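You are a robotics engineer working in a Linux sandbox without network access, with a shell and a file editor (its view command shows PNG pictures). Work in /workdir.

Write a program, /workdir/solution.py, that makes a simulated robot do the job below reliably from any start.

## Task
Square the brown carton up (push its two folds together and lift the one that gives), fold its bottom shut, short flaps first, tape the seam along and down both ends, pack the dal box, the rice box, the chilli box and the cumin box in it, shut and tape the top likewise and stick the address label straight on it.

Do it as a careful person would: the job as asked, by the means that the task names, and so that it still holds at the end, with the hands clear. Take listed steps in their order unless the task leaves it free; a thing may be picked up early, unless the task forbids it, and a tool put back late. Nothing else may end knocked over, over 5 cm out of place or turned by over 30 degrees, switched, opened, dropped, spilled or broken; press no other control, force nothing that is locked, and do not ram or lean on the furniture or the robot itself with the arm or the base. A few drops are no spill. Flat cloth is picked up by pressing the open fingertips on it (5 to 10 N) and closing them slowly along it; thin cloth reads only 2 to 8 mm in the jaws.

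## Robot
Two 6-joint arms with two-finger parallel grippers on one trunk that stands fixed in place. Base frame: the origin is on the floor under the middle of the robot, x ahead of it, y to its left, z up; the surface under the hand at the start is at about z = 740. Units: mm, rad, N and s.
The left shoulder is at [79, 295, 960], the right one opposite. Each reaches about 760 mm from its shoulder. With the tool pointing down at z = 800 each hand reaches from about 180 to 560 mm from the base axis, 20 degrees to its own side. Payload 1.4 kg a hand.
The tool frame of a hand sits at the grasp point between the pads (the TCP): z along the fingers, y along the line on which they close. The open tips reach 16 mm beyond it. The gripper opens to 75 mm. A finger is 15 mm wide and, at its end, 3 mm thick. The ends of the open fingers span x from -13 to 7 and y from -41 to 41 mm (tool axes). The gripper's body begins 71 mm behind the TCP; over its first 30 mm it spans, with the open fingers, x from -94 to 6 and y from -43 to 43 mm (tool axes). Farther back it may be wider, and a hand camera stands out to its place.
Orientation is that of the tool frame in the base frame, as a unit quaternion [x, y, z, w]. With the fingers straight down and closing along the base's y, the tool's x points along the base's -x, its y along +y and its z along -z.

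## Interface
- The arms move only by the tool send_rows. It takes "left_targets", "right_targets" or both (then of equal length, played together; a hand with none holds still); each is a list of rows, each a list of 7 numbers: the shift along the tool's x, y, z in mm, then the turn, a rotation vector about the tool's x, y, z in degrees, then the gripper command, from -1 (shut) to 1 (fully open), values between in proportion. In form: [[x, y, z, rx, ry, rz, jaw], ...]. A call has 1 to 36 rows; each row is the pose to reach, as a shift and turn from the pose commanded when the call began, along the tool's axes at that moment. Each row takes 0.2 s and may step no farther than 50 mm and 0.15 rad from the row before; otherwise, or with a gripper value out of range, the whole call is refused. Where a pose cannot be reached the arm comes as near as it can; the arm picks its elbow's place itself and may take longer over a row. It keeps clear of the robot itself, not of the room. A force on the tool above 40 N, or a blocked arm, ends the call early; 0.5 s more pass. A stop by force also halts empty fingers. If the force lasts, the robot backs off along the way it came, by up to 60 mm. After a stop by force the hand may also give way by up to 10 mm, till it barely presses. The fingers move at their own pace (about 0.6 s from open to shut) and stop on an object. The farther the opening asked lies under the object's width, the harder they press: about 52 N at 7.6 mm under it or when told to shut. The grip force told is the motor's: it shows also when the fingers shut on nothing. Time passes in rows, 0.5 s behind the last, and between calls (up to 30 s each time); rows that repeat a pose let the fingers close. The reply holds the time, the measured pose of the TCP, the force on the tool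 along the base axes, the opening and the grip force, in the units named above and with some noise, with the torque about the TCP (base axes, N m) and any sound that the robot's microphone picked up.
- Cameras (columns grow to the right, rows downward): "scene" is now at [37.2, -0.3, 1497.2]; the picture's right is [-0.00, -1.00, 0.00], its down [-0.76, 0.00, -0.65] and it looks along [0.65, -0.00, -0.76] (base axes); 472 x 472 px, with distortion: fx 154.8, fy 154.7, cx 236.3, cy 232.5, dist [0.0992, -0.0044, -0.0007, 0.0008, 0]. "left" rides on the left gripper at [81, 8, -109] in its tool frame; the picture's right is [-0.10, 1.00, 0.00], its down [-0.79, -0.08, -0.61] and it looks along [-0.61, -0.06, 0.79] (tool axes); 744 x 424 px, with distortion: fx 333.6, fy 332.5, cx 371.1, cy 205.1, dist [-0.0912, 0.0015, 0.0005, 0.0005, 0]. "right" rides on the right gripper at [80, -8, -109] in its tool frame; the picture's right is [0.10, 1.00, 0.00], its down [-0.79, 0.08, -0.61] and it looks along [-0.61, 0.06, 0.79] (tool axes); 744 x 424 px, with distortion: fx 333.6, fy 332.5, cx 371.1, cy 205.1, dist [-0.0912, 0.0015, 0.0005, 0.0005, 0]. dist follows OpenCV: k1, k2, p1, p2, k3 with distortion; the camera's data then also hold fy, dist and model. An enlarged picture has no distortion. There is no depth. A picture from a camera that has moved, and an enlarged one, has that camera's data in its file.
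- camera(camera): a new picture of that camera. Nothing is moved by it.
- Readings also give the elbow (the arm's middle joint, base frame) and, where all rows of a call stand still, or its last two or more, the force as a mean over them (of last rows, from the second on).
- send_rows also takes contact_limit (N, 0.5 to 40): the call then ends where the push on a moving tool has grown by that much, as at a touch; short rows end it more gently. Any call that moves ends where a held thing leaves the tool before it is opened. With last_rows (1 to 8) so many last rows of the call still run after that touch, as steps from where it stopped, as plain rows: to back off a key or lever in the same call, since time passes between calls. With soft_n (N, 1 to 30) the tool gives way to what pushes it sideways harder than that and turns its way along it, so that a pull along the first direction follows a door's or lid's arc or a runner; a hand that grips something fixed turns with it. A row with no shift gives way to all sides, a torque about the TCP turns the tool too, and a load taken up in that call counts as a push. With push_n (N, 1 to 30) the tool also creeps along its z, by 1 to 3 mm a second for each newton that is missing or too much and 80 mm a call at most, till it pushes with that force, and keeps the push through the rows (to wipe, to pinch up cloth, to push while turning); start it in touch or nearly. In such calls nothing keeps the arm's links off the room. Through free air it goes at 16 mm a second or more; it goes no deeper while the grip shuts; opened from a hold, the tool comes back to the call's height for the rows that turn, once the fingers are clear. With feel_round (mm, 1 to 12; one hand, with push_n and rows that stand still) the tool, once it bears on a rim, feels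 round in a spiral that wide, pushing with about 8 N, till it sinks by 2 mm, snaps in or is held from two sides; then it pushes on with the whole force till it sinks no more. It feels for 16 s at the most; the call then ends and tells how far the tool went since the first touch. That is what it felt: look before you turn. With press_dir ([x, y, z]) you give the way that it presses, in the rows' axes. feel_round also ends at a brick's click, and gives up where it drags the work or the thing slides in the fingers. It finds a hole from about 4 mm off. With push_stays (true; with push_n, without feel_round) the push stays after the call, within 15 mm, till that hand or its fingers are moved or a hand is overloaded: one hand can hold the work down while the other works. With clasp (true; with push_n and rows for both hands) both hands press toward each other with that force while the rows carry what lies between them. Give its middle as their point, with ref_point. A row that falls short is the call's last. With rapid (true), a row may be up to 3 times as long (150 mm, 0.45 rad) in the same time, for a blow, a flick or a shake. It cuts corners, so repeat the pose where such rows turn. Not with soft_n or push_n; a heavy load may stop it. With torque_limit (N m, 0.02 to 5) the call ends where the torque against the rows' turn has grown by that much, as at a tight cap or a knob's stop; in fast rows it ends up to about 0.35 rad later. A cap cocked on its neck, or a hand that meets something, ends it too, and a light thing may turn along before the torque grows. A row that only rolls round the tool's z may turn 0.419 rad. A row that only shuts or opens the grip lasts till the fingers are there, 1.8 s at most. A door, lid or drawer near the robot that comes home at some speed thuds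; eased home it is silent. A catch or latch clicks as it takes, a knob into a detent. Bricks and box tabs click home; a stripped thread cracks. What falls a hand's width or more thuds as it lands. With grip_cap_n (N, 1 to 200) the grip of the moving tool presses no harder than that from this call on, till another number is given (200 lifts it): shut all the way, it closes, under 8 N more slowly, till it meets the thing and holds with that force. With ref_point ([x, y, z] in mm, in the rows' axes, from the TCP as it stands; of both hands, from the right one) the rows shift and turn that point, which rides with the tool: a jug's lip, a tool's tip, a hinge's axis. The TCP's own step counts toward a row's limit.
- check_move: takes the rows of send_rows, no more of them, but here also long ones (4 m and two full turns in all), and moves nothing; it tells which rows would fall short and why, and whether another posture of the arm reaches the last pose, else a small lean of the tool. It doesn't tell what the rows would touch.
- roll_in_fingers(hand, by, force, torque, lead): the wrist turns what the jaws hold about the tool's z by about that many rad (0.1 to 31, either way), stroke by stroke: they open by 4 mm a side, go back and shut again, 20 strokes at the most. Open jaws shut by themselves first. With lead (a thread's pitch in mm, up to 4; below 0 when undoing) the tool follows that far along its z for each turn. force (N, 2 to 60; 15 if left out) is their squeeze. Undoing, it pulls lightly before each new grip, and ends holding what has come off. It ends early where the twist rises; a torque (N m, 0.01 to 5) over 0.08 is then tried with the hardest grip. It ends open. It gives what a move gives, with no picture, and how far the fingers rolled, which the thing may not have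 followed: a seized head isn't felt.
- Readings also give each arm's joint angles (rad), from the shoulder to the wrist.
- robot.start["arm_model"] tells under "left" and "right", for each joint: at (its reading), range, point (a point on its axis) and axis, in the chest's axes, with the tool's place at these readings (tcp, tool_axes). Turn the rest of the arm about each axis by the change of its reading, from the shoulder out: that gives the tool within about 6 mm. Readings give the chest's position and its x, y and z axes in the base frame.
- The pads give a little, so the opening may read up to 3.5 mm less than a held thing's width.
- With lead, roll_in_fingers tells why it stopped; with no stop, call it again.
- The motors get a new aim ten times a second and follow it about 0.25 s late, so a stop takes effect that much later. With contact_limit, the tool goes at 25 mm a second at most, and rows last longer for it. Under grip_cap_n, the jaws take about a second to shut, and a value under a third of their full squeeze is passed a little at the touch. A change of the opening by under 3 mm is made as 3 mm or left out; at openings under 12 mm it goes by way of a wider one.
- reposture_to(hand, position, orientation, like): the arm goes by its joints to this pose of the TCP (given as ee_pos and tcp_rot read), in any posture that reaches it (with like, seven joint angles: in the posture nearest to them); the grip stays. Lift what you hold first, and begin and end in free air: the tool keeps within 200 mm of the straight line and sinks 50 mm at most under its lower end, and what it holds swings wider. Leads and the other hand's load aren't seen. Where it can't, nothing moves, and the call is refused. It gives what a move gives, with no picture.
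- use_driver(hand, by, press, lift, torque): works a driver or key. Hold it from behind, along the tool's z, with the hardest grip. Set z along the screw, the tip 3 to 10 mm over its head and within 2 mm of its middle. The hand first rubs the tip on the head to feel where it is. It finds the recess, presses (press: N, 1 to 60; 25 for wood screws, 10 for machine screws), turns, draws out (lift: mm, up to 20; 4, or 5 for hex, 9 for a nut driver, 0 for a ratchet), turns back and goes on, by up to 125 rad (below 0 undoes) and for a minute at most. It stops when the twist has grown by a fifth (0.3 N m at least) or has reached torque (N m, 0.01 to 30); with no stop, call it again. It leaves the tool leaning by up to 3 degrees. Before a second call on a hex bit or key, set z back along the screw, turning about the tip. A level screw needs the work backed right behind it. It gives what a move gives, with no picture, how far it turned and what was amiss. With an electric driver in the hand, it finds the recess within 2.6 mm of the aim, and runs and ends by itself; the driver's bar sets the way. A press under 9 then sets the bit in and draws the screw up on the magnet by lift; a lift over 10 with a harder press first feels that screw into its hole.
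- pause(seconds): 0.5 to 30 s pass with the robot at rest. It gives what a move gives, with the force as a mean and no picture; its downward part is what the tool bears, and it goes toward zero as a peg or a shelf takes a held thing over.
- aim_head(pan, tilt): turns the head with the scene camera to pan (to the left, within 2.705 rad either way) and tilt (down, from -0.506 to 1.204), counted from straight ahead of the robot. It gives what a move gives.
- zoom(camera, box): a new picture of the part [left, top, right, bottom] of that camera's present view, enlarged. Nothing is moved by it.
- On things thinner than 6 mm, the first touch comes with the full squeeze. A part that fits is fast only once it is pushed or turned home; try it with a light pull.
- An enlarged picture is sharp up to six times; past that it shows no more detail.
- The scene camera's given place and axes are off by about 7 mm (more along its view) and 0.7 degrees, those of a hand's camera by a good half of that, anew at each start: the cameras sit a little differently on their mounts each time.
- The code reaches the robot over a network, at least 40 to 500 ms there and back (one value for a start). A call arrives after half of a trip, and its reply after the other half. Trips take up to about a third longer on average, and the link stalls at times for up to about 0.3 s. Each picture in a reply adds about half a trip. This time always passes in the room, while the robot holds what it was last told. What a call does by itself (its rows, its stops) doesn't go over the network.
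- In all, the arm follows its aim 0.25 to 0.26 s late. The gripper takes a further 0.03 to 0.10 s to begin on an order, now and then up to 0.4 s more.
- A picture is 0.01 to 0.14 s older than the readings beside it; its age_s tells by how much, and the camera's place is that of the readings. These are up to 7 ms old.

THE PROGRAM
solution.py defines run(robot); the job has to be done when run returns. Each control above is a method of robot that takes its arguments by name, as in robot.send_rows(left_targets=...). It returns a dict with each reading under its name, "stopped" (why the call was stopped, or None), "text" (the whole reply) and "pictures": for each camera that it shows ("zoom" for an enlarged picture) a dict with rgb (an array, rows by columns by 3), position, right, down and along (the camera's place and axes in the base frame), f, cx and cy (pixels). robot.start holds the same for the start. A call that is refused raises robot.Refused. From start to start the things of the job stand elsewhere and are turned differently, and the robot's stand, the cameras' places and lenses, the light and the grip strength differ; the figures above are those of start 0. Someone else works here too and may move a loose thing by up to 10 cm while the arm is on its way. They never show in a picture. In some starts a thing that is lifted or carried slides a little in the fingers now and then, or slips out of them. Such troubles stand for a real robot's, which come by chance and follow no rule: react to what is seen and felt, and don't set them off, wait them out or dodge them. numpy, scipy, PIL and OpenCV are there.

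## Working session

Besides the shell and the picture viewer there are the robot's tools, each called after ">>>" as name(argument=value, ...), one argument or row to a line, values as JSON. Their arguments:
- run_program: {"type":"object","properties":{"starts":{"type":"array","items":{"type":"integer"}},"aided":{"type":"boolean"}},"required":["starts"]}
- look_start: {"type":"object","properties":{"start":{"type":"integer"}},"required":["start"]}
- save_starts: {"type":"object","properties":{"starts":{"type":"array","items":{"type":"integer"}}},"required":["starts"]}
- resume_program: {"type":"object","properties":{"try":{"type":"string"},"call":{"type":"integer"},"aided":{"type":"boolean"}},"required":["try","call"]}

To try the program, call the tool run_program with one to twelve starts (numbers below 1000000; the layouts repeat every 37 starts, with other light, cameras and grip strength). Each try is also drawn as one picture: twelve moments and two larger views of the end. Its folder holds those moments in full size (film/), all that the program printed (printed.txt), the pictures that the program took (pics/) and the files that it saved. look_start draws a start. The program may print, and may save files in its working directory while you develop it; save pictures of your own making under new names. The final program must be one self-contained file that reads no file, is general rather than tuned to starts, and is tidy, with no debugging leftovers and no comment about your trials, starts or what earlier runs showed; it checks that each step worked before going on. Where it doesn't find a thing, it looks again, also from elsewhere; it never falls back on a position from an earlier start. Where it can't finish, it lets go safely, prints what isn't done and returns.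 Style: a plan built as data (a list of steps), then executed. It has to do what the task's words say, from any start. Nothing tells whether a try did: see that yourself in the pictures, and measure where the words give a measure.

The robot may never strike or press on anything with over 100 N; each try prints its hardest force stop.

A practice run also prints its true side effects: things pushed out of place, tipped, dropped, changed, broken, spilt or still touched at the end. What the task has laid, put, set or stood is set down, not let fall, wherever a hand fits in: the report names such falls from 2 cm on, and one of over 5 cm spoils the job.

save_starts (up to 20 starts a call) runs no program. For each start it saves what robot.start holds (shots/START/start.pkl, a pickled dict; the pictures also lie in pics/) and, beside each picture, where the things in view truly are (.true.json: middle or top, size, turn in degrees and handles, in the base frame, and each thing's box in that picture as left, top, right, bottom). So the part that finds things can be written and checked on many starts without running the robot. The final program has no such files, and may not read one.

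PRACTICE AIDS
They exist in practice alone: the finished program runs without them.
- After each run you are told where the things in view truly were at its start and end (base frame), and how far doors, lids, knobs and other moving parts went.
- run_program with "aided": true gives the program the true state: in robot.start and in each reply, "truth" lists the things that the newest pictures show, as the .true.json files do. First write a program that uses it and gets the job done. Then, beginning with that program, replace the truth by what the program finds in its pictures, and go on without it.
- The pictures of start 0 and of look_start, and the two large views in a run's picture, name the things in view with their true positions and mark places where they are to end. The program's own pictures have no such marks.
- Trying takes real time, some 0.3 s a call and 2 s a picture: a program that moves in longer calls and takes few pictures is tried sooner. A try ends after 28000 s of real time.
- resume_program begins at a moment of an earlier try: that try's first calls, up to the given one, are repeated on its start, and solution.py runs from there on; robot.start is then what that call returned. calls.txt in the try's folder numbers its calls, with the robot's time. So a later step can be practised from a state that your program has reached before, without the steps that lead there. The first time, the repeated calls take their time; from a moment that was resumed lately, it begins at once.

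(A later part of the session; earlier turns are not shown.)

```bash
cd /workdir; cat src/d_poses.py src/b_rig.py src/z_run.py
```

```text
# ---------------------------------------------------------------- how the hands meet the things

ROLLER = {1: np.array([196.0, 33, -6]), -1: np.array([203.0, -33, -6])}  # in the tool's axes, by the gun's face
ROLLER_RADIUS, ROLLER_SIDE, ROLLER_SAG = 12, 29, 8
GUN_MIDDLE, GUN_WEIGHT = np.array([70.0, 0, -6]), 3.8


def eased(hand, p, R, point=(0, 0, 0), room=0):
    """Goal with the point of the tool at p, tilted outward as far as the wrist needs, also to draw back by room."""
    across = heading(bearing(p - arm_base(hand)) - 90)
    goals = [Goal(p - tilted @ point, tilted) for tilted in (rot(across, a) @ R for a in range(0, 70, 3))]
    return next((g for g in goals if all(solve(hand, g.p - d * g.R[:, 2], g.R)[1] > 3 for d in {0, room})), goals[0])


def handiest(hand, tip, turns, enough):
    """The first of the turns that leaves the joints enough margin with the fingertips at tip, or else the best one."""
    tried = []
    for R in turns:
        tried.append((solve(hand, tip - R @ FINGERTIP, R)[1], R))
        if tried[-1][0] > enough:
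            break
    return max(tried, key=lambda way: way[0])[1]


def margin(goals):
    return min(solve(h, g.p, g.R)[1] for h, g in goals.items())


def on_gun(place, taping, lift=0, held=False, gap=None):
    """The right hand on the handle of the lying gun; for taping its camera faces the roller."""
    R = tool(-Z, place.e if taping else -place.e)
    p, R, _ = eased('right', place.at(0 if taping else -25, 0, 763 + lift), R)
    return {'right': loaded('right', p, R, [(held * GUN_WEIGHT * Z, place.at(GUN_MIDDLE[0], 0, p[2]))], gap)}


def rolling(c, face, s, t, z, force=(0, 0, 0)):
    """The gun with its roller at (s, t, z) of the carton: upright, or level if it lay with its plate up (face -1)."""
    R = tool(c.f, heading(c.yaw, 87 if face > 0 else 34) * [-face, -face, 1])
    at = c.at(s, t, z)
    p = at - R @ ROLLER[face]
    return {'right': loaded('right', p, R, [(GUN_WEIGHT * Z, p + R @ GUN_MIDDLE), (np.array(force), at)])}


def holding(c, z, down, back=0, s=55, t=0, away=0):
    """The left fingers flat on both long flaps."""
    R = tool(heading(c.yaw + 189, 20))
    tip = c.at(s, t, z + 2)
    return {'left': loaded('left', tip - R @ [7, 0, 16], R, [(away * c.f - down * Z - back * c.e, tip)], 70)}


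def squeezing(c, line, z, force=0, out=0, twist=0, drag=0):
    """Both fingertips on opposite walls, on the line through the middle with that bearing. Twist and drag are further forces."""
    along = np.abs(c.local(c.at() + heading(line)))
    radius = 1 / max(along / [END, HALF]) + out
    goals = {}
    for h, s in SIDE.items():
        tip = c.at(0, 0, z) + s * radius * heading(line)
        arm = bearing(tip - arm_base(h))
        aim = arm - s * np.clip(s * wrap(arm - line - 90 - 90 * s), np.interp(tip[0], [300, 380], [10, -50]), 50)
        goals[h] = touch(h, tip, tool(heading(aim, np.interp(z, [810, 890], [43, 30]))), s * (twist * heading(line + 90) - force * heading(line)) + drag, 0)
    return goals


def clasping(c, z, roll, force=0, out=0, weight=0.5, loose=False):
    """The carton on a spit: the shut left fingers as a pivot, the open right ones to drive it.

    The wrists need a slant. A loose carton would shear with a slant across the open fingers, so for it that turns downward."""
    def turned(s, slant):
        aside = slant * rot(c.e, np.interp(roll, [25, 115], [38, 96])) @ c.f if loose else slant * c.f - 0.08 * Z
        axis = unit(aside - s * c.e)
        return tool(axis, rot(c.e, roll) @ c.f) if loose else rot(axis, -s * roll) @ tool(axis, c.f)

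    goals = {}
    for h, s in SIDE.items():
        tip = c.at(s * (END + out), 0, z)
        R = handiest(h, tip, (turned(s, slant) for slant in np.r_[0.1:0.6:0.01, 0.09:-0.05:-0.01]), 7)
        goals[h] = touch(h, tip, R, -s * force * c.e + weight * Z * (force > 0), 0 if s > 0 else 64 if loose else 50)
    return goals


def shoving(c, z, force=0, off=0):
    """The left fingertips on the near wall."""
    return {'left': touch('left', c.at(0, -HALF - 4 - off, z), tool(heading(c.yaw - 105, 52), c.e), force * c.f, 0)}


def on_short_flaps(c, z, angle, off=0, force=0, hands=HANDS, t=0):
    """A fingertip on the outside of each short flap, which is folded by that angle."""
    goals = {}
    for h in hands:
        s = SIDE[h]
        up, outside = cos(angle) * Z - s * sin(angle) * c.e, sin(angle) * Z + s * cos(angle) * c.e
        R = tool(heading(c.yaw + 90 + 107 * s, np.interp(angle, [0, 60, 90, 150], [12, 15, 25, 65])))
        goals[h] = touch(h, c.at(118 * s, t, z) + 60 * up + (6 + off) * outside, R, -force * outside, 0)
    return goals


def spreading(c, z, angle, s=22, force=0):
    """A fingertip on the inside of each long flap, which leans out by that angle."""
    goals = {}
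    for h, side in SIDE.items():
        tip = c.at(s * side, -side * (77 + 68 * sin(angle)), z + 68 * cos(angle))
        goals[h] = touch(h, tip, tool(heading(c.yaw - 90 - 50 * side, 56)), -side * force * c.f, 0)
    return goals


def crease(angle):
    """How far from its fold a long flap is pushed at that angle, and how hard."""
    return np.interp(angle, [0, 40, 90], [64, 68, 61]), np.interp(angle, [0, 12, 65, 95], [0, 7.5, 7.5, 12])


def backing(angle):
    """The force that keeps the carton in place meanwhile."""
    return np.interp(angle, [0, 12, 40, 85], [0, 7.5, 7.5, 0])


def on_near_flap(c, z, angle, lever, force=0, off=0):
    """The left fingertips on the outside of the near long flap."""
    up, outside = cos(angle) * Z + sin(angle) * c.f, sin(angle) * Z - cos(angle) * c.f
    R = tool(heading(c.yaw + 225, np.interp(angle, [0, 90], [15, 45])))
    return {'left': touch('left', c.at(-28, -83, z) + lever * up + (8 + off) * outside, R, -force * outside, 0)}


def on_far_flap(c, z, angle, lever, force=0, off=0):
    """The flat of the right fingers behind the far long flap, slanting toward it as far as the wrist allows."""
    up, outside = cos(angle) * Z - sin(angle) * c.f, sin(angle) * Z + cos(angle) * c.f
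    tip = c.at(-12, 83, z) + lever * up + (11 + off) * outside
    turns = (tool(c.e - slant * outside + 0.15 * sin(angle) * c.f - 0.05 * Z, -outside) for slant in np.arange(0.22, -0.4, -0.02))
    return {'right': touch('right', tip, handiest('right', tip, turns, 4 + force / 2), -force * outside, 0)}


BRIDGE_TIP = 74, 22


def bridging(c, z, lift=0, force=0, back=0, brace=0):
    """The back edge of the right fingers, level, across both short flaps, with the wrist clear of the far long flap."""
    axis = heading(c.yaw - 4 - back / 20, 52 - lift / 10 - back / 13)
    R = rot(axis, -16) @ tool(axis, Z)
    p = c.moved(-back).at(*BRIDGE_TIP, z + lift + back / 10) - R @ [-6, 0, 16]
    return {'right': loaded('right', p, R, [(-force * Z - brace * c.f, c.at(20, 25, z))], 0)}


def prising(c, angle, floor, force=0, out=0):
    """A fingertip on each fold of the flat carton, the right one raised with its wall by that angle."""
    give = np.interp(angle, [15, 100], [0, 10])
    tips = {'left': c.at(121 - give + out, 0, floor['left'] + np.interp(angle, [40, 80], [0, 8])),
            'right': c.at(-120 - give - 170 * cos(angle) - out, 0, floor['right'] + 170 * sin(angle))}
    push = force * unit(tips['left'] - tips['right'])
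    down = np.interp(angle, [30, 50], [3, 0]) * (force > 0)
    return {'left': touch('left', tips['left'], leaning(c, -np.interp(angle, [15, 80], [40, 50])), -push * [1, 1, 0] - down * Z, 0),
            'right': touch('right', tips['right'], leaning(c, np.interp(angle, [2, 60], [35, 50])), push, 0)}


def leaning(c, angle):
    return tool(sin(angle) * c.e + cos(angle) * heading(c.yaw - 90, 75), -c.f)


def overbending(c, angle, radius=168, force=0):
    """The right fingertip on the raised fold, past the upright."""
    tip = c.at(-130 - radius * cos(angle), 0, TABLE + 4 + radius * sin(angle))
    return {'right': touch('right', tip, leaning(c, np.interp(angle, [101, 135], [50, 25])), -force * Z, 0)}


SQUEEZE = {'dal': 36, 'rice': 36, 'chilli': 14, 'cumin': 14}
Grip = namedtuple('Grip', 'turn shift lean')
SLOTS = {'dal': (62, 39, -20, 15), 'rice': (62, -39, -20, 15), 'chilli': (-73, 40, 26, -22), 'cumin': (-73, -40, 26, -22)}


CARRYING_GRIPS = [Grip(turn, 0, lean) for lean in (0, 12, 24) for turn in (0, 180)]


def packing_grips(name):
    return [Grip(turn, *SLOTS[name][2:]) for turn in (0, 180)]


def gripping(place, grip):
    along = heading(place.yaw + grip.turn)
    return tool(sin(grip.lean) * along - cos(grip.lean) * Z, along)


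def on_box(place, box, grip, lift=0, gap=None, back=0, cant=0):
    """The left fingers across a box, shifted and leaning along it, drawn back along themselves and canted with the box."""
    R, half = gripping(place, grip), box.height / 2
    middle = R.T @ (-grip.shift * heading(place.yaw + grip.turn) - (half - 13) * Z)
    p, R, _ = eased('left', place.at(z=TABLE + half + lift), rot(place.e, cant) @ R, middle, 45 * (lift < 20))
    return {'left': Goal(p - back * R[:, 2], R, gap)}


def over_slot(c, box, lift, across=1, along=1):
    """The left hand with a box over its place in the carton, or that part of the way there from the carton's middle.

    It leans away from the long flap."""
    s, t, shift, lean = SLOTS[box.name]
    return on_box(c.moved(s * along, t * across), box, Grip(0, shift, lean), lift + 10, cant=-9 * np.sign(t))


def peering(p):
    """The left hand's camera at p, with what lies under it in view beyond the fingers."""
    arm = bearing(p - arm_base('left'))
    R = tool(heading(arm, 60) + 0.35 * heading(arm + 90), heading(arm + 90) - 0.2 * heading(arm))
    return {'left': eased('left', p, R, (81, 8, -109))._replace(gap=75)}


def facing_end(c, z, back=0):
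    """The right hand's camera at that height, with the carton's right end in view between the open fingers."""
    R = tool(heading(c.yaw - 10, 48 - back / 9))
    return {'right': Goal(c.at(-END, 0, z + back / 2) - (215 + back) * heading(c.yaw - 10) - R @ (80, -8, -109), R, 75)}


def awkward(place, box, grip):
    """By how many degrees the left hand has to depart from that grip on the box, or more where it is cramped or can't reach."""
    goals = on_box(place, box, grip)
    slant = np.degrees(np.arccos(0.9999 * goals['left'].R[:, 2] @ gripping(place, grip)[:, 2]))
    cramp = max(0, 205 - np.hypot(*(goals['left'].p - goals['left'].R @ WRIST_TO_TCP - arm_base('left'))[:2]))
    return slant + cramp + grip.lean / 10 + 5 * max(0, 3 - margin(goals)) + 5 * max(0, 3 - margin(on_box(place, box, grip, 130)))


def on_label(place, s, z, gap=None, dip=20, force=0):
    """The right fingers above and below the label's end, their tips at s along it."""
    return {'right': touch('right', place.at(s, 0, z), tool(heading(place.yaw, dip), -place.f), -force * Z, gap)}


def nudging(hand, tip):
    """Shut fingers that point steeply down."""
    return {hand: eased(hand, tip, tool(-Z, arm_base(hand) - tip), FINGERTIP)._replace(gap=0)}


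def pressing(hand, tip, force=0):
    """A shut fingertip from above."""
    R = eased(hand, tip, tool(heading(bearing(tip - arm_base(hand)), 55)), FINGERTIP).R
    return {hand: touch(hand, tip, R, -force * Z, 0)}
# ---------------------------------------------------------------- moving

REST = {h: Goal(np.array([270.0, 560 * s, 1040]), tool(heading(50 * s, 50))) for h, s in SIDE.items()}


class Rig:
    """Both arms, moved through goals in the base frame."""

    def __init__(self, robot):
        self.robot = robot
        self.state = robot.start
        self.aim = {h: Goal(*self.pose(h), min(75, self.gap(h) + 0.5)) for h in HANDS}
        self.heard = ''

    def pose(self, hand):
        return np.array(self.state[hand + '_ee_pos']), Rotation.from_quat(self.state[hand + '_tcp_rot']).as_matrix()

    def tip(self, hand):
        p, R = self.pose(hand)
        return p + R @ FINGERTIP

    def gap(self, hand):
        return self.state[hand + '_finger_gap']

    def call(self, name, **arguments):
        self.state = {**self.state, **getattr(self.robot, name)(**arguments)}
        self.heard += ''.join(line for line in self.state['text'].splitlines() if line.startswith('heard'))
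        return self.state

    def pause(self, seconds):
        self.call('pause', seconds=seconds)

    def move(self, *stops, step=45, turn=8, hold=0, **options):
        """Goes in straight lines through the stops, each a dict of goals by hand."""
        now = {h: self.aim[h] for h in HANDS if any(h in stop for stop in stops)}
        rows = []
        for stop in stops:
            stop = {h: stop.get(h, now[h]) for h in now}
            stop = {h: g if g.gap is not None else g._replace(gap=now[h].gap) for h, g in stop.items()}
            spin = {h: Rotation.from_matrix(now[h].R.T @ stop[h].R).as_rotvec() for h in now}
            n = max(max(np.linalg.norm(stop[h].p - now[h].p) / step, np.degrees(np.linalg.norm(spin[h])) / turn) for h in now)
            n = max(1, int(np.ceil(n - 1e-6)))
            for k in np.arange(1, n + 1) / n:
                rows.append({h: Goal(now[h].p + k * (stop[h].p - now[h].p),
                                     now[h].R @ Rotation.from_rotvec(k * spin[h]).as_matrix(), stop[h].gap) for h in now})
            now = stop
        rows += rows[-1:] * hold
        for first in range(0, len(rows), 36):
            self.send(rows[first:first + 36], options)

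    def send(self, rows, options):
        targets = {}
        for h in rows[0]:
            p, R, _ = self.aim[h]
            targets[h + '_targets'] = [[*map(float, R.T @ (row[h].p - p)),
                                        *map(float, Rotation.from_matrix(R.T @ row[h].R).as_rotvec(degrees=True)),
                                        float(np.clip(row[h].gap / 37.5 - 1, -1, 1))] for row in rows]
        reply = self.call('send_rows', **targets, **options)
        self.aim.update(rows[-1])
        for h in HANDS:
            fell_short = re.search(r'%s hand out of reach[^(]*\b%d \(' % (h, len(rows)), reply['text'])
            if reply['stopped'] or fell_short or h in rows[0] and 'now the measured' in reply['text']:
                self.aim[h] = Goal(*self.pose(h), self.aim[h].gap)
        if reply['stopped']:
            raise (Slipped if 'left the tool' in reply['stopped'] else Trouble)('a move ended early: ' + reply['stopped'])

    def arc(self, goals):
        """Stops that lead to the goals by turning the joints evenly."""
        ends = {h: (solve(h, *self.aim[h][:2])[0], solve(h, *g[:2])[0]) for h, g in goals.items()}
        n = 1 + int(max(np.abs(b - a).max() for a, b in ends.values()) / 7)
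        return [{h: Goal(*chain(h, a + (b - a) * k / n)[:2], goals[h].gap) for h, (a, b) in ends.items()}
                for k in range(1, n + 1)]

    def swing(self, goals, *stops, **options):
        self.move(*self.arc(goals), *stops, **options)

    def shifted(self, by, hands=HANDS, gap=None):
        """Goals that lie by that much from where the hands are now."""
        return {h: Goal(self.pose(h)[0] + by, self.pose(h)[1], gap) for h in hands}

    def jaws(self, hand, gap, hold=3, **options):
        self.move({hand: self.aim[hand]._replace(gap=gap)}, hold=hold, **options)

    def rest(self, *hands):
        """Takes the hands out of the way. There, in free air, a lost aim shows and is set right."""
        self.swing({h: REST[h] for h in hands or HANDS}, hold=1)
        for h in hands or HANDS:
            (p, R), wanted = self.pose(h), Rotation.from_matrix(REST[h].R)
            if np.linalg.norm(p - REST[h].p) > 6 or np.degrees((wanted.inv() * Rotation.from_matrix(R)).magnitude()) > 2.5:
                self.call('reposture_to', hand=h, position=list(REST[h].p), orientation=list(wanted.as_quat()))




def work(job, step, arguments):
    """Does a step, and begins it again with free hands if it goes wrong. Tells whether it is done."""
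    for attempt in range(3):
        try:
            if attempt:
                job.back_off()
            step(job, *arguments)
            return True
        except (Trouble, job.rig.robot.Refused) as trouble:
            print('Trouble:', trouble)
    return False


def run(robot):
    job = Job(robot)
    for k, (what, step, *arguments) in enumerate(PLAN):
        if not work(job, step, arguments):
            work(job, Job.back_off, [])
            print('Not done:', '; '.join(left[0] for left in PLAN[k:]))
            return
    print('The carton is packed, taped and labelled.')
```

```bash
cd /workdir; cat src/bc_models.py src/c_eyes.py src/bb_table.py
```

```text
# ---------------------------------------------------------------- what the things look like

# parts(place, *joints) gives convex parts, of which the first few may show only faintly and the last few hide the others;
# a joint has a usual value and a spread
Model = namedtuple('Model', 'parts joints faint hiding', defaults=[0, 0])


def block(place, s, t, z):
    return place.points(list(product(s, t, z)))


def upright(top):
    """The carton with the side to be shut at that height. Its joints are its near, far, left and right flap, its shear
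    and, while it stands on its other flaps, how far the near one of those is bent in."""
    def parts(c, near, far, left, right, shear, foot=0):
        flap = lambda a: ((0, top), (FLAP * sin(a), top + FLAP * cos(a)))
        section = ((-HALF, top), (HALF, top), (HALF, TABLE), (FLAP * sin(foot) - HALF, TABLE), (-HALF, top - HEIGHT + 1))
        local = [[(s, t, z) for s in (-END, END) for t, z in section],
                 *[[(s, way * (HALF - d), z) for s in (3 - END, END - 3) for d, z in flap(a)] for way, a in ((-1, near), (1, far))],
                 *[[(way * (END - d), t, z) for t in (3 - HALF, HALF - 3) for d, z in flap(a)] for way, a in ((1, left), (-1, right))]]
        return [c.points(np.array(part) @ [X, [sin(shear), cos(shear), 0], Z]) for part in local]
    return parts


def lying(c, angle):
    """The carton on its long wall, with its short walls raised by the angle."""
    angle = np.clip(angle, -5, 125)
    layers = ((0, 4), (0, 11), (-172 * cos(angle), 6 + 172 * sin(angle)))
    return [c.points([(s + shift, t, TABLE + z) for s in (-121, 121) for t in (-137, 137) for shift, z in layers])]


UP, AJAR, DOWN, LOOSE, RIGID = (0, 2), (55, 8), (89, 0.3), (0, 10), (0, 0.3)
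LONG_FLAPS = ((DOWN, DOWN), *product((AJAR, UP), repeat=2))
CARTON = {'lying': [Model(lying, [angle]) for angle in ((2, 0.3), (35, 10), (80, 10))],
          'stand': [Model(upright(FACE['bottom']), [UP, UP, UP, UP, (shear, 10)]) for shear in (0, -20, 20)],
          'bottom ajar': [Model(upright(FACE['bottom']), [UP, UP, *short, LOOSE]) for short in product((DOWN, UP), repeat=2)],
          'bottom': [Model(upright(FACE['bottom']), [*long, DOWN, DOWN, RIGID, (2, 5)]) for long in LONG_FLAPS],
          'open': [Model(upright(FACE['top']), [UP, UP, UP, UP, RIGID])],
          'top': [Model(upright(FACE['top']), [*long, DOWN, DOWN, RIGID]) for long in LONG_FLAPS]}
BOX_COLOURS = {'dal': 'yellow', 'rice': 'blue', 'chilli': 'red', 'cumin': 'green'}


def cuboid(size, top, spread):
    """A block, and its top face, which keeps its colour best. It may seem to lie higher or lower."""
    s, t = np.outer(size[:2], [-0.5, 0.5])
    return Model(lambda place, z: [block(place, s, t, (z - size[2], z)), block(place, s, t, (z,))], [(top, spread)], 1)


def handle(top, spread, length):
    return Model(lambda place, z, long: [block(place, (-long / 2, long / 2), (-10, 10), (z - 32, z))], [(top, spread), length])


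def whole_gun(roll, pitch):
    """Roll of tape, handle, roller and, if it lies on top, the plate. The gun is turned about its handle, which slopes by the pitch."""
    drum = lambda s, t, radius: [(s + radius * cos(a), t + radius * sin(a), z) for a in range(0, 360, 20) for z in (-24, 24)]
    plate = [[(s, t, -28) for s, t in ((24, 14), (24, -41), (124, -41), (200, 30), (194, 40))]] * (roll == 180)
    local = [np.array(part) @ (rot(Y, -pitch) @ rot(X, roll)).T
             for part in (drum(102, -27, 53), list(product((-95, 35), (-10, 10), (-16, 16))), drum(196, 33, 12), *plate)]
    rise = TABLE + 3 * abs(cos(roll)) - np.vstack(local)[:, 2].min()
    return Model(lambda place: [place.points(part + rise * Z) for part in local], [], hiding=len(plate))


GUN = {roll: whole_gun(roll, pitch) for roll, pitch in ((180, 3), (90, 20), (-90, 7))}
HANDLE_TOP, LABEL_TOP = 785, 815
HANDLE_LENGTH = {1: (125, 2), -1: (95, 5)}  # as it shows with the hub up (face 1) and with the plate up
HANDLE_GRIP = {1: 95, -1: 88}  # from its free end


# ---------------------------------------------------------------- finding the things

ANY_YAW = (0, 45, 90, 135)


def carton_in(view, shape, yaw):
    blobs = view.blobs(view.mask('brown'), 10, 10)[:2]
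    found = best(view.match(blob, model, (yaw, yaw + 30, yaw - 30)) for blob in blobs for model in CARTON[shape])
    return found if shape == 'lying' else turned_to(found, yaw)


def box_in(view, name, spread, fallen):
    """The box as it stands. One that has fallen may also lie on its side or stand on its end."""
    length, width, height = BOXES[name]
    sizes = [(length, width, height)] + [(length, height, width), (height, width, length)] * fallen
    for blob, size in product(view.blobs(view.mask(BOX_COLOURS[name]), 14), sizes):
        m = view.match(hull(blob), cuboid(size, TABLE + size[2], spread), ANY_YAW)
        yield m._replace(score=m.score - 0.03 * (size != sizes[0]), joints=Box(name, *size))


def handles_in(view, model):
    return [view.match(blob, model, ANY_YAW) for blob in view.blobs(view.mask('red'), 4)]


def guns_in(view):
    """Handles with a roll of tape ahead. The joint of each is how far the gun is turned about its handle."""
    for blob in view.blobs(view.mask('red'), 4):
        m = best(view.match(blob, handle(HANDLE_TOP, 1, length), ANY_YAW) for length in ((115, 15), (65, 10)))
        for end in (m.place.moved(turn=turn).moved(-m.joints[1] / 2) for turn in (0, 180) if m.score > 0.45):
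            if share(view, 'orange', end, (140, 260), (-80, 80), 780).mean() < 0.07:
                continue
            if share(view, 'red', end, (182, 212), (-42, -12), 797).mean() > 0.6:
                yield m._replace(place=end.moved(HANDLE_GRIP[1]), joints=0)
                continue
            whole = view.draw([block(end, (-20, 320), (-90, 90), (TABLE, 840))]) & (view.mask('orange') | view.mask('red'))
            fit = best(view.match(ndimage.binary_closing(whole, iterations=2), GUN[roll], [end.yaw])._replace(joints=roll) for roll in GUN)
            yield fit._replace(place=fit.place.moved(HANDLE_GRIP[-1] - HANDLE_GRIP[1])) if fit.joints == 180 else fit


def labels_in(view, top):
    return [view.match(hull(blob), cuboid((114, 76, 1), top, 1), ANY_YAW) for blob in view.blobs(view.mask('white'), 7)]


def turned_to(match, yaw):
    """The match, turned by half a turn if that brings it nearer to the yaw."""
    return match._replace(place=match.place._replace(yaw=yaw + wrap(match.place.yaw - yaw, 180))) if match.score else match


def share(view, colour, place, s, t, z):
    """For each s along the place, how much of the stretch t across it has that colour."""
    points = place.points(np.stack(np.meshgrid(np.arange(*s, 2), np.arange(*t, 2), [z], indexing='ij'), -1)[:, :, 0])
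    return view.sample(view.mask(colour), points).mean(1)


class Eyes:
    def __init__(self, rig):
        self.rig = rig
        self.fix, self.grey, self.wide, self.edges, self.fixed = np.zeros(6), None, None, None, None
        self.gun_face, self.gun_edge, self.gun_rise = 1, 0, 0
        self.fallen = set()

    def view(self, hand):
        return View(self.rig.call('camera', camera=hand)['pictures'][hand])

    def turn_head(self, pan=0, tilt=0.95):
        self.rig.call('aim_head', pan=pan, tilt=tilt)
        self.wide = self.rig.call('camera', camera='scene')['pictures']['scene']

    def zoom(self, point, half):
        """An enlarged view of the scene camera, that many mm to each side of the point."""
        lens = Lens(self.wide, self.fix)
        ray = (lens.project(point) - lens.centre) / lens.f
        size = np.array(self.wide['rgb'].shape[1::-1])
        middle = np.clip(lens.centre + lens.f * ray * (1 + self.wide['dist'][0] * (ray @ ray)), 10, size - 10)
        reach = half * lens.f * (1 + 0.8 * (ray @ ray)) / np.linalg.norm(point - lens.position)
        box = [int(edge) for edge in (*np.maximum(middle - reach, 0), *np.minimum(middle + reach, size))]
        return View(self.rig.call('zoom', camera='scene', box=box)['pictures']['zoom'], self.fix, self.grey)

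    def searches(self, z, hand):
        """Sets of views of the whole table: straight ahead, with the head turned, and from a hand above it."""
        over_table = lambda: [self.zoom(np.array([500, y, z]), 340) for y in (-430, 0, 430)]
        yield over_table()
        for pan in (0.7, -0.7):
            self.turn_head(pan)
            views = over_table()
            self.turn_head()
            yield views
        views = []
        for x, y in ((330, 520), (420, 300), (420, 80)) if hand else ():
            self.rig.swing({hand: eased(hand, np.array([x, y * SIDE[hand], 1090]), tool(-Z, -X))}, hold=2)
            views.append(self.view(hand))
        if hand:
            self.rig.rest(hand)
        yield views

    def find(self, what, finder, guess, middle, half, least, hand=None, beyond=25):
        """Looks where the thing was, and then everywhere. A thing found elsewhere gets a closer look."""
        on_table = lambda view: best(m for m in finder(view) if m.score > least and not self.edges.lack(m.place, POINT, -beyond))
        closer = lambda place: on_table(self.zoom(place.at(*middle), half))
        found = closer(guess) if guess else NO_MATCH
        if found.score and found.place.distance(guess) < 60:
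            return found
        if not found.score:
            found = next(filter(lambda m: m.score, (best(map(on_table, views)) for views in self.searches(middle[2], hand))), None)
        if found is None:
            raise Trouble('cannot find the ' + what)
        return next(m for m in (closer(found.place), found) if m.score)

    def map_table(self):
        view = View(self.wide, self.fix)
        top, fixed, grey = table_map(view)
        self.edges, self.fixed, self.grey = Room(~top), Room(fixed), view.grey + grey

    def calibrate(self):
        """Finds how the scene camera sits on the head: the flat carton has to lie in one place however the head is turned."""
        self.turn_head()
        self.map_table()
        for attempt in range(3):
            c, sights = self.carton(None, 'lying').place, []
            for pan, tilt in ((1.1, 1.2), (0, 0.55), (-1.1, 1.2), (0, 0.95)):
                self.turn_head(pan, tilt)
                view = self.zoom(c.at(-85, 0, TABLE), 290)
                sights.append((view.picture, carton_in(view, 'lying', c.yaw)))
            sights = [(picture, m) for picture, m in sights if m.score > 0.85 and m.place.distance(c) < 45]
            if len(sights) == 4:
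                break

        def miss(x, tolerance):
            parts = lying(Place(*x[6:9]), 2)
            rims = [robust(Lens(picture, x[:6]).outside(m.outline, parts) + x[9], tolerance) / 3 for picture, m in sights]
            return np.concatenate([*rims, x[:6] / [0.4, 0.4, 0.4, 4, 4, 6], x[9:] / 2])

        x = np.r_[self.fix, c, 0]
        for tolerance in (20, 5, 1.5):
            x = least_squares(miss, x, args=(tolerance,)).x
        self.fix = x[:6]
        self.map_table()

    def carton(self, guess, shape):
        yaw = guess.yaw if guess else 85
        middle, half = ((-65, 0, 780), 320) if shape == 'lying' else ((0, 0, 860), 260)
        return self.find('carton', lambda view: [carton_in(view, shape, yaw)], guess, middle, half, 0.8)

    def box(self, name, guess):
        """The place of the box, and its size as it lies."""
        found = self.find(name + ' box', lambda view: box_in(view, name, 1, name in self.fallen), guess, (0, 0, 775), 170, 0.7, 'left')
        return found.place, found.joints

    def box_below(self, name, guess):
        """The same as the left hand sees it from just above, or no place."""
        matches = box_in(self.view('left'), name, 4, name in self.fallen)
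        found = best(m for m in matches if m.score > 0.55 and m.place.distance(guess) < 130)
        return turned_to(found, guess.yaw).place, found.joints

    def packed(self, name, c):
        """Looks into the carton with the left hand."""
        length, width, height = BOXES[name]
        self.rig.swing(peering(c.at(*SLOTS[name][:2], 1085)), hold=2)
        seen = share(self.view('left'), BOX_COLOURS[name], c, (-END, END), (-HALF, HALF), TABLE + height + 8).mean()
        return seen * 4 * END * HALF > length * width / 10

    def gun(self, guess):
        """The place at which the handle is gripped, headed toward the roll."""
        found = self.find('tape gun', guns_in, guess, (40, 0, 775), 280, 0.57, 'right', 200)
        self.gun_face, self.gun_edge, self.gun_rise = 1 if found.joints == 0 else -1, round(sin(found.joints)), 0
        return found.place

    def gun_below(self, guess, spread):
        """The gun as the right hand sees it from above, or None. Its handle may rest on something."""
        model = handle(HANDLE_TOP + self.gun_rise, spread, HANDLE_LENGTH[self.gun_face])
        found = best(m for m in handles_in(self.view('right'), model) if m.score > 0.7 and m.place.distance(guess) < 160)
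        if found.score:
            rise = found.joints[0] - HANDLE_TOP
            self.gun_rise = rise * (rise > 20)
            return turned_to(found, guess.yaw).place.moved(HANDLE_GRIP[self.gun_face] - found.joints[1] / 2)

    def label(self, guess):
        found = self.find('label', lambda view: labels_in(view, LABEL_TOP), guess, (0, 0, LABEL_TOP), 150, 0.8, 'right')
        return turned_to(found, bearing(found.place.at() - arm_base('right'))).place

    def bare_seam(self, c, side):
        """The positions along the seam that no tape covers."""
        cover = share(self.zoom(c.at(z=FACE[side]), 170), 'orange', c, (-110, 111), (-5, 6), FACE[side])
        return np.arange(-110, 111, 2)[cover < 0.7]

    def taped_end(self, c, side):
        """How far the tape reaches down the right end without a break, as the right hand sees it."""
        z = FACE[side] - 10
        self.rig.swing(facing_end(c, z, 70), facing_end(c, z), hold=2)
        view = self.view('right')
        record(self.rig, 'end', (tuple(c), side))
        self.rig.move(facing_end(c, z, 70))
        self.rig.rest('right')
        wall = c.points(np.array([[(-END, t, z + dz) for t in range(-60, 61, 2)] for dz in range(40, -130, -2)]))
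        taped = view.sample(view.mask('orange'), wall).sum(1) > 12
        log('   end', 2 * max((len(list(rows)) for covered, rows in groupby(taped) if covered), default=0))
        return 2 * max((len(list(rows)) for covered, rows in groupby(taped) if covered), default=0)

    def held_label(self, place):
        """Where the label will come to lie, to judge by its free edge, which rests on the carton. None if there is none."""
        view = self.zoom(place.at(z=FACE['top']), 150)
        record(self.rig, 'held label', tuple(place))
        grid = np.stack(np.meshgrid(np.arange(-20, 115), np.arange(-75, 76), [FACE['top'] + 1], indexing='ij'), -1)[:, :, 0]
        white = cv2.morphologyEx(np.uint8(view.sample(view.mask('white'), place.points(grid)) > 0.5), cv2.MORPH_OPEN, np.ones((2, 2)))
        points = grid[white > 0][:, :2]
        if len(points) > 800:
            near, far = (points[np.argmax(points @ [1, way])] for way in (-0.5, 0.5))
            edge = np.array([points[points[:, 1] == t].max(0) for t in np.arange(near[1] + 5, far[1] - 4) if t in points[:, 1]])
            if len(edge) > 40:
                return place.moved(*(near + far) / 2, np.degrees(np.arctan(np.polyfit(edge[:, 1], edge[:, 0], 1)[0]))).moved(-57)

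    def stuck_label(self, c):
        view = self.zoom(c.at(z=FACE['top']), 190)
        return turned_to(best(m for m in labels_in(view, FACE['top'] + 2) if m.score > 0.7 and m.place.distance(c) < 80), c.yaw).place


# ---------------------------------------------------------------- room on the table

def patch(s0, s1, t0, t1):
    """Points (s, t) that cover a rectangle."""
    return np.stack(np.meshgrid(*(np.linspace(a, b, 2 + int((b - a) / 25)) for a, b in ((s0, s1), (t0, t1)))), -1).reshape(-1, 2)


def cells(place, shape):
    xy = np.array(place[:2]) + shape @ [place.e[:2], place.f[:2]]
    return tuple(np.clip(np.rint((xy - GRID[0, 0, :2]) / CELL).astype(int), 0, np.array(GRID.shape[:2]) - 1).T)


def covered(place, shape):
    mask = np.zeros(GRID.shape[:2], bool)
    mask[cells(place, shape)] = True
    return hull(mask)


class Room:
    """How far each point of the table's plane is from what a mask marks."""

    def __init__(self, taken):
        self.free = CELL * (ndimage.distance_transform_edt(~taken) - ndimage.distance_transform_edt(taken))

    def lack(self, place, shape, margin):
        """By how much the shape comes nearer than the margin."""
        return max(0, margin - self.free[cells(place, shape)].min())


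def table_map(view):
    """The table top, and the leaflet and label feeder on it, as masks on the grid; and the table's colour."""
    colour = view.sample(view.colour, GRID)
    middle = colour[40:110, 80:280].reshape(-1, 3)
    middle = middle[(np.hypot(middle[:, 1], middle[:, 2]) < 0.2) & (middle[:, 0] > np.median(middle[:, 0]) - 0.4)]
    grey = np.median(middle, 0)
    light, red, green = np.moveaxis(colour - grey, -1, 0)
    near = (GRID[..., 0] > 200) & (GRID[..., 0] < 830)
    labels, _ = ndimage.label(ndimage.binary_opening(
        near & (abs(red) < 0.06) & (abs(green) < 0.05) & (light > -0.7) & (light < 0.3), iterations=3))
    top = hull((labels > 0) & (np.bincount(labels.ravel())[labels] > 1500))
    plain = ndimage.binary_erosion(top, iterations=6) & (abs(red) < 0.25) & (abs(green) < 0.1)
    fixed = ndimage.binary_closing(plain & ((light > 0.2) | (light < -0.9)), iterations=2)
    return top, ndimage.binary_opening(fixed, iterations=4), grey


GUN_SHAPE = np.vstack([patch(-98, 20, -15, 15), patch(45, 150, -79, 26), patch(180, 208, 20, 45)])
FLAT_SHAPE = patch(-290, 120, -136, 136)
PRISING_ZONE = patch(-415, 285, -140, 95)
WORK_ZONE = np.vstack([patch(-380, 352, -120, 90), patch(-150, 150, -175, 175)])
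POINT = np.zeros((1, 2))


def box_shape(name):
    length, width, _ = BOXES[name]
    return patch(-length / 2, length / 2, -width / 2, width / 2)
```

```bash
cd /workdir; W=170 dev/st.sh 098_start25 4 | head -50; cat dev/g.sh dev/st.sh dev/f.sh
```

```text
== 4 stand the carton bottom up call 153 t=338
 ?eye carton lying 0.91 [79] [452 43 92] err [15 1 0]
clasped t=351 l tip[443 164 829] e[8 19 -9] F[-1 7 -1] g0 | r tip[461 -81 831] e[18 -21 -4] F[2 -8 -1] g64 i:([406,36,828],-85)
rolled t=360 l tip[441 146 920] e[-3 15 -10] F[-3 5 0] g0 | r tip[455 -96 917] e[13 -19 -13] F[4 -7 -1] g64 i:([449,48,963],-79) lw:75.4
down t=362 l tip[443 145 881] e[-1 14 1] F[-4 5 2] g0 | r tip[455 -97 872] e[12 -20 -8] F[2 -7 -1] g64 i:([451,46,922],-79) lw:75.5
 ?eye carton stand 0.87 [-0 -8 -13 1 -27] [447 10 98] err [-34 -9 -2]
shear -27 t=373 i:([450,45,921],-80)
clasped t=386 l tip[424 128 877] e[0 11 -6] F[-2 4 -1] g0 | r tip[468 -109 880] e[9 -22 -9] F[-1 -6 -2] g64 i:([463,31,921],-72) lw:75
rolled t=389 l tip[441 142 895] e[-3 12 -6] F[-2 5 1] g0 | r tip[455 -96 886] e[13 -20 -14] F[2 -6 -2] g64 i:([467,46,928],-77) lw:71.9
down t=391 l tip[443 144 883] e[-1 13 3] F[-1 8 3] g0 | r tip[460 -95 883] e[17 -18 3] F[2 -8 3] g63 i:([470,49,921],-76) lw:72.6
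 ?eye carton stand 0.94 [-2 3 2 -8 -17] [471 25 104] err [-24 -4 0]
shear -17 t=402 i:([469,49,921],-76)
 !! reach right 27 28 [593 -163 924] [2 71 14 86 34 -89] 0 ['stand_up:1446', 'roll_over:1422', 'swing:239']
 !! reach right 1 2 [570 -126 869] [6 78 14 86 32 -83] 0 ['work:1823', 'stand_up:1446', 'roll_over:1423']
 !! reach right 3 11 [557 -100 874] [9 78 14 86 31 -78] 0 ['work:1823', 'stand_up:1446', 'roll_over:1424']
clasped t=416 l tip[437 134 881] e[-1 4 -1] F[0 0 -1] g0 | r tip[551 -52 844] e[9 -3 -40] F[-5 -1 0] g64 i:([502,87,921],-44) lw:57.2
rolled t=421 l tip[444 132 902] e[0 2 1] F[1 0 0] g0 | r tip[450 -76 858] e[9 1 -43] F[3 -1 -1] g64 i:([502,78,921],-45) lw:60.7
down t=423 l tip[443 132 883] e[-1 1 3] F[-2 -1 1] g0 | r tip[450 -75 841] e[9 2 -39] F[-1 1 1] g64 i:([502,78,921],-45) lw:60.7
 !! resync right [3 3 -49]
 search 0 860 None
 ?eye carton stand 0.83 [6 0 -2 -0 27] [451 59 19] err [-22 50 64]
 moved carton [449 27 91] [451 59 19]
shear 27 t=435 i:([502,78,921],-45)
 !! reach left 35 36 [597 181 839] [10 74 19 84 67 -110] 0.2 ['stand_up:1446', 'roll_over:1422', 'swing:239']
 !! reach left 1 2 [589 144 819] [13 79 14 86 65 -116] 0 ['stand_up:1446', 'roll_over:1422', 'swing:239']
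 ## 452 right hand out of reach, approached as far as the arm can: row 2 (row 2: the arm would meet the robot's body; short by 4 mm and 0.017 rad)
 !! reach left 1 2 [570 129 776] [15 84 14 86 64 -116] 0 ['work:1823', 'stand_up:1446', 'roll_over:1423']
 ## 454 right hand out of reach, approached as far as the arm can: row 1 (row 1: the arm would meet the robot's body; short by 40 mm and 0.052 rad)
 !! reach left 3 9 [566 116 778] [16 83 14 86 63 -116] 0 ['work:1823', 'stand_up:1446', 'roll_over:1424']
clasped t=457 l tip[565 106 785] e[11 11 25] F[2 -1 0] g0 | r tip[319 4 969] e[-31 -14 70] F[-1 0 0] g64 i:([467,10,921],-34) lw:64.7
>> Trouble: the hands have missed the ends of the carton
 !! resync right [-42 -12 66]
 !! reach left 5 6 [575 127 857] [15 75 14 93 66 -118] -5.7 ['run:1977', 'work:1822', 'back_off:1041']
 ## 471 left hand out of reach, approached as far as the arm can: row 4 (row 4: joint 4, 6 at its end (1 is at the shoulder); short by 16 mm and 0 rad)
 !! reach left 0 4 [575 127 857] [15 75 14 93 66 -118] -5.7 ['back_off:1042', 'free_hand:1026', 'jaws:246']
 !! reach left 2 3 [574 121 990] [16 61 14 104 66 -117] -26.7 ['work:1822', 'back_off:1042', 'free_hand:1028']
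 ## 474 left hand out of reach, approached as far as the arm can: row 1 (row 1: joint 4, 6 at its end (1 is at the shoulder); short by 23 mm and 0 rad)
 !! reach left 0 35 [556 147 983] [14 61 14 104 67 -114] -15.8 ['free_hand:1029', 'rest:250', 'swing:239']
 !! resync left [-7 -0 -131]
 search 0 780 None
 ?eye carton lying 0.93 [47] [590 2 103] err [-109 19 -44]
 moved carton [451 59 19] [590 2 103]
lag [-2 3 -1] t=501 l tip[443 132 835] e[0 -1 -2] F[0 0 0] g0 | r tip[449 -80 835] e[1 -1 -3] F[2 0 0] g0 i:([361,51,921],-48) lw:69.6
 search 0 780 None
 ?eye carton lying 0.80 [2] [553 90 107] err [-99 124 -25]
 moved carton [449 27 91] [553 90 107]
lag [-3 3 -3] t=527 l tip[463 130 832] e[0 1 -2] F[4 1 -1] g0 | r tip[429 -75 838] e[0 2 -2] F[1 1 0] g0 i:([280,47,919],-80) lw:76.7
lag [-1 2 -1] t=529 l tip[463 131 832] e[0 0 -1] F[-1 0 0] g0 | r tip[423 -74 842] e[2 0 1] F[2 0 1] g0 i:([274,47,918],-80) lw:76.9
 ?eye carton lying 0.90 [56] [355 112 87] err [54 24 -13]
 moved carton [449 27 79] [355 112 87]
g () 
{ 
    awk -v a=$2 -v b=$3 '{ if (match($0,/t=[0-9]+/)) t=substr($0,RSTART+2,RLENGTH-2)+0; else if (match($0,/## [0-9]+/)) t=substr($0,RSTART+3,RLENGTH-3)+0; if (t>=a && t<=b) print }' runs/${RUN:-098}_start$1/dbg.txt | sed -E 's/l tip[^|]*\| r tip/r/' | W=${W:-125} dev/f.sh | tr '\n' ';';
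    echo;
    echo --
}
#!/bin/bash
# st.sh run_start step : log of one step
awk -v s=$2 '/^== [0-9]/{on=($2==s)} on' /workdir/runs/$1/dbg.txt | /workdir/dev/f.sh
#!/bin/bash
sed "s#stops so far: [0-9]*##" | grep -v "^ *## [0-9]* *$" | grep -v "## [0-9]* *, the hardest at [0-9]* N$" | grep -v "heard: rip\|heard: snap" | sed "s/  */ /g; s/\[ /[/g; s/,None//; s/\.0\b//g; s/\. / /g; s/\.\]/]/g" | cut -c1-${W:-190}
```

```bash
cd /workdir; for r in runs/091_start* runs/098_start*; do n=$(basename $r); echo -n "$n: "; dev/st.sh $n 2 | grep -E "^raised" | sed -E 's/ t=.*//' | tr '\n' ' '; dev/st.sh $n 4 | grep -E "^(shear|down| \?eye carton stand)" | sed -E 's/^down.*i:\(\[[^]]*\],([-0-9]*)\)/D \1/; s/ t=[0-9]*.*//; s/ \?eye carton stand/ ?/' | head -5 | tr '\n' ';'; echo; done | cut -c1-200
```

```text
091_start19: raised -2 raised 81 D -91; ? 0.98 [-0 0 -1 1 -6] [450 18 89] err [-9 -1 0];shear -6;
091_start20: raised -1 raised 76 D -80 lw:82; ? 0.92 [-2 2 2 -5 -7] [439 49 100] err [-10 0 0];shear -7;
091_start21: raised -2 raised 81 D -90 lw:85.9; ? 0.95 [-2 -1 -3 6 -9] [443 23 90] err [-12 2 0];shear -9;
091_start22: raised -1 raised 79 D -87 lw:85.7; ? 0.94 [2 1 1 -4 -5] [445 38 93] err [-9 3 0];shear -5;
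091_start23: raised -2 raised 81 D -92 lw:79.8; ? 0.94 [-0 2 1 -5 -11] [440 -30 88] err [-16 -3 -0];shear -11;D -97 lw:84.9; ? 0.93 [1 2 0 -7 -7] [449 -33 83] err [-9 -2 0];
091_start25: raised -3 raised 83 D -80 lw:76; ? 0.95 [1 3 3 1 -14] [452 28 100] err [-17 -2 1];shear -14;D -83 lw:79.6; ? 0.89 [1 2 -3 -9 -8] [457 24 92] err [-16 -2 -5];
091_start26: raised -1 raised 82 D -89;shear 0;
091_start27: raised -3 raised 80 D -91;shear -0;
091_start4: raised -1 raised 82 D -91;shear -2;
091_start8: raised -3 raised 2 raised 2 raised 79 D -80 lw:73.5; ? 0.96 [-1 2 2 0 -15] [429 23 100] err [-24 1 0];shear -15;D -87 lw:83.3; ? 0.96 [-1 2 2 0 -6] [428 26 93] err [-12 3 -0];
098_start25: raised -2 raised 79 D -79 lw:75.5; ? 0.87 [-0 -8 -13 1 -27] [447 10 98] err [-34 -9 -2];shear -27;D -76 lw:72.6; ? 0.94 [-2 3 2 -8 -17] [471 25 104] err [-24 -4 0];
098_start26: raised 0 raised 79 D -92;shear -0;
098_start28: raised -1 raised 80 D -92; ? 0.92 [-1 0 -3 -6 -6] [448 19 89] err [-11 1 0];shear -6;
098_start29: raised -1 raised 78 D -99;shear -3;
098_start31: raised -4 raised 84 D -86 lw:85.8; ? 0.93 [1 2 -1 -7 -7] [446 32 93] err [-11 -2 0];shear -7;
098_start32: raised -2 raised 77 D -89 lw:85.1; ? 0.95 [-1 1 2 0 -4] [450 28 91] err [-10 1 0];shear -4;
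098_start33: raised -5 raised -3 raised -4 raised -3 raised -4 raised -4 raised -4 raised -3 raised -4 raised -4 raised -4 raised -3 raised -3 raised -3 raised -3 raised -3 raised -4 raised -4 
098_start35: raised -4 raised -3 raised -4 raised -3 raised -4 raised -4 raised -3 raised -2 raised -4 raised -3 raised -3 raised -4 raised -3 raised -2 raised -3 raised -3 raised -3 raised -4 
098_start36: raised -2 raised 80 D -88 lw:86.8; ? 0.89 [-2 0 -3 -7 -10] [445 15 92] err [-15 -2 -0];shear -10;
098_start8: raised -2 raised -3 raised 2 raised 82 D -80 lw:74.8; ? 0.96 [-1 2 2 0 -15] [428 24 100] err [-25 0 -0];shear -15;D -88 lw:83.6; ? 0.96 [-1 1 2 0 -6] [425 27 93] err [-10 3 1];
```

```bash
cd /workdir; cat dev/lk.py dev/cal.py; sed -n 1,135p src/ba_view.py | grep -n "def \|class " ; grep -n "def match" -A32 src/ba_view.py
```

```text
# lk.py run name t1 t2 ... : recorded looks nearest to those times, with the fit
import sys
exec(open('dev/cal.py').read())
L=[l for l in looks(sys.argv[1]) if sys.argv[2] in l['name']]; ims=[]
for t in map(float,sys.argv[3:]):
    l=min(L,key=lambda l:abs(l['time']-t)); v=View(l['pic'],l['fix'],l['grey']) if l['info'][0]=='scene' or 'label' in l['name'] else View(l['pic']); im=l['pic']['rgb'].copy()
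    if l['name']=='carton':
        m=carton_in(v,l['info'][2],l['info'][1][2]); print(round(l['time']),l['info'][2],round(m.score,2),np.round(m.place),np.round(m.joints),'true',np.round(tplace(l,l['info'][2],m.place.yaw) or 0))
        for part in m.model.parts(m.place,*m.joints): cv2.polylines(im,[cv2.convexHull(np.int32(np.clip(v.project(part),-9999,9999)))],True,(0,255,255),1)
        for p in m.outline.astype(int): im[p[1],p[0]]=(255,0,255)
    ims.append(cv2.resize(im,None,fx=380/im.shape[0],fy=380/im.shape[0],interpolation=cv2.INTER_AREA))
tile(ims,min(4,len(ims)))
exec(open('dev/lab.py').read())
import time
def calib(views,ms):
    model=CARTON['flat'][0]
    def miss(x): 
        parts=model.parts(Place(*x[6:9]))
        return np.concatenate([robust(Lens(v.picture,x[:6]).outside(m.outline,parts)+x[9],tol)/3 for v,m in zip(views,ms)]+[x[:6]/[.4,.4,.4,4,4,6],[(x[9]-.5)/.3]])
    x=np.r_[np.zeros(6),ms[0].place,.5]
    for tol in (20,5,1.5): x=least_squares(miss,x).x
    return x
def tplace(d,shape,yaw):
    t=d['truth'].get('brown carton inside')
    if t is None: return None
    p=Place(*t['top'][:2],yaw+wrap(t['yaw']-yaw,180))
    return p.moved(t=44.5) if shape in('flat','tube','lying') else p
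def show(v,m,mask,size=300):
    rgb=np.exp(v.colour[...,:1]+v.grey[0])*np.ones(3); im=np.ascontiguousarray(np.uint8(np.clip(rgb*(1-.5*v.dark[...,None])*np.where(mask[...,None],[1.2,.8,.5],1),0,255)))
    if m.score:
        for part in m.model.parts(m.place,*m.joints): cv2.polylines(im,[cv2.convexHull(np.int32(np.clip(v.project(part),-9999,9999)))],True,(0,255,255),1)
        for p in m.outline.astype(int): im[p[1],p[0]]=(255,0,255)
    return cv2.resize(im,None,fx=size/im.shape[0],fy=size/im.shape[0],interpolation=cv2.INTER_AREA)
11:def tint(rgb):
17:def hull(mask):
24:class Lens:
27:    def __init__(self, picture, fix):
33:    def project(self, points):
37:    def ground(self, pixel, z):
41:    def outside(self, pixels, parts):
57:def best(matches):
61:class View(Lens):
64:    def __init__(self, picture, fix=np.zeros(6), grey=None):
77:    def usual(colour):
81:    def mask(self, name):
87:    def sample(self, image, points):
91:    def draw(self, parts, hiding=0):
98:    def blobs(self, mask, join, thin=0):
100:        def disc(mm):
108:    def outline(self, blob):
114:    def match(self, blob, model, yaws):
133:def robust(miss, tolerance):
114:    def match(self, blob, model, yaws):
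115-        """Fits the model's place and joints to the blob's rim. The score is how much the two overlap."""
116-        outline, (usual, spread) = self.outline(blob), np.reshape(model.joints, (-1, 2)).T
117-        parts = lambda x: model.parts(Place(*x[:3]), *x[3:])
118-        miss = lambda x, tolerance: np.r_[robust(self.outside(outline, parts(x)) + 0.5, tolerance), (x[3:] - usual) / spread]
119-        middle = parts([0, 0, 0, *usual])[0].mean(0)
120-        seen = self.ground(np.argwhere(blob).mean(0)[::-1], middle[2])
121-        starts = [[*Place(*seen[:2], yaw).moved(-middle[0], middle[1]), *usual] for yaw in yaws]
122-        if len(outline) < 20 or not 0.3 < blob.sum() / (1 + self.draw(parts(starts[0])).sum()) < 3:
123-            return NO_MATCH
124-        reach = np.sqrt(blob.sum()) / 25
125-        x = min((least_squares(miss, x, args=(reach,), max_nfev=25) for x in starts), key=lambda fit: fit.cost).x
126-        for tolerance in (max(1.5, reach / 3), 1.5):
127-            x = least_squares(miss, x, args=(tolerance,), max_nfev=25).x
128-        drawn, plain = (self.draw(parts(x)[first:], model.hiding) for first in (0, model.faint))
129-        score = np.mean([(drawn & blob).sum() / (wanted & ~self.dark | blob).sum() for wanted in (drawn, plain)])
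130-        return Match(score, Place(*x[:3]), x[3:], model, outline)
131-
132-
133-def robust(miss, tolerance):
134-    """Residuals of which those far over the tolerance count for little."""
135-    return np.sign(miss) * np.sqrt(np.log1p((miss / tolerance) ** 2))
```

```bash
cd /workdir; for r in 098_start25 098_start8 098_start26 098_start31 091_start8 091_start20; do echo "-- $r"; W=200 dev/st.sh $r 2 | grep -E "^(bent|raised [6-9])"; done; grep -n "def grep" -A28 dev/*.py | head -60
```

```text
-- 098_start25
bent t=295 l tip[446 297 900] e[-2 -3 0] F[2 1 0] g0 | r tip[450 24 878] e[5 8 33] F[-1 -2 8] g0 i:([405,13,828],-88) lw:135
raised 79 t=303 i:([407,27,828],-88)
-- 098_start8
bent t=228 l tip[417 309 898] e[0 -1 -2] F[0 0 0] g0 | r tip[416 24 847] e[1 0 2] F[-1 -1 0] g0 i:([403,233,828],-91) lw:5.8
bent t=285 l tip[426 325 897] e[0 -1 -3] F[0 0 0] g0 | r tip[422 55 879] e[6 14 34] F[-2 -2 7] g0 i:([373,43,828],-89) lw:135
raised 82 t=293 i:([376,52,828],-89)
-- 098_start26
bent t=147 l tip[380 332 899] e[0 -1 -1] F[0 0 -1] g0 | r tip[399 65 866] e[8 16 20] F[0 0 3] g0 i:([350,68,828],-86) lw:135
raised 79 t=155 i:([350,69,828],-86) lw:79.7
-- 098_start31
bent t=238 l tip[422 309 900] e[-2 -2 0] F[1 0 -1] g0 | r tip[441 39 869] e[4 11 24] F[-1 -2 5] g0 i:([397,32,828],-84) lw:135
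raised 84 t=246 i:([397,33,828],-84)
-- 091_start8
bent t=199 l tip[413 308 898] e[-1 -2 -2] F[0 0 0] g0 | r tip[408 24 845] e[-1 0 0] F[-1 0 0] g0 i:([351,261,867],-84) lw:24.9
bent t=273 l tip[412 319 897] e[0 -1 -3] F[0 0 -1] g0 | r tip[408 32 843] e[-1 -2 -1] F[-1 -1 -2] g0 i:([344,271,866],-83) lw:25.1
bent t=348 l tip[395 322 899] e[-1 -1 -1] F[-1 0 -1] g0 | r tip[411 51 878] e[6 12 33] F[-1 -2 8] g0 i:([362,34,828],-85) lw:135
raised 79 t=355 i:([363,45,828],-85)
-- 091_start20
bent t=182 l tip[427 339 899] e[-1 -2 -1] F[0 0 0] g0 | r tip[438 72 870] e[5 15 26] F[-1 -1 4] g0 i:([391,66,828],-88) lw:135
raised 76 t=190 i:([392,70,828],-88)
dev/real.py:45:def grep(job, tag, pic=False):
dev/real.py-46-    rig = job.rig
dev/real.py-47-    if pic and PICS: job.eyes.zoom(job.carton.at(0, 0, 870), 260)
dev/real.py-48-    rep(rig, tag)
dev/real.py-49-    if 10 < rig.gap('right') < 35 and rig.pose('right')[0][2] > 900:
dev/real.py-50-        g = gun_true(rig)
dev/real.py-51-        if g: log('      roller true', truec(job).local(g[0]).round(), round(g[0][2]), 'err', (g[0] - g[1]).round())
dev/real.py-52-def truec(job): return truth_place(job.rig, 'carton', job.carton.yaw) or job.carton
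dev/real.py-53-PICS = True
--
dev/truth.py:79:def grep(job, tag, pic=False):
dev/truth.py-80-    rig = job.rig
dev/truth.py-81-    if pic: TruthEyes.zoom(DEVEYES(rig), job.carton.at(0, 0, 870), 260)
dev/truth.py-82-    rep(rig, tag)
dev/truth.py-83-    if 10 < rig.gap('right') < 35 and rig.pose('right')[0][2] > 900:
dev/truth.py-84-        g = gun_true(rig)
dev/truth.py-85-        if g: log('      roller true', truec(job).local(g[0]).round(), round(g[0][2]), 'err', (g[0] - g[1]).round())
dev/truth.py-86-_de = []
dev/truth.py-87-def DEVEYES(rig):
dev/truth.py-88-    if not _de: _de.append(TruthEyes(rig))
dev/truth.py-89-    return _de[0]
dev/truth.py-90-if 'Eyes' not in globals(): Eyes = TruthEyes
dev/truth.py-91-def truec(job):
dev/truth.py-92-    t = T(job.rig, 'brown carton inside')
dev/truth.py-93-    return Place(*t['top'][:2], job.carton.yaw + wrap(t['yaw'] - job.carton.yaw, 180)) if t else job.carton
```

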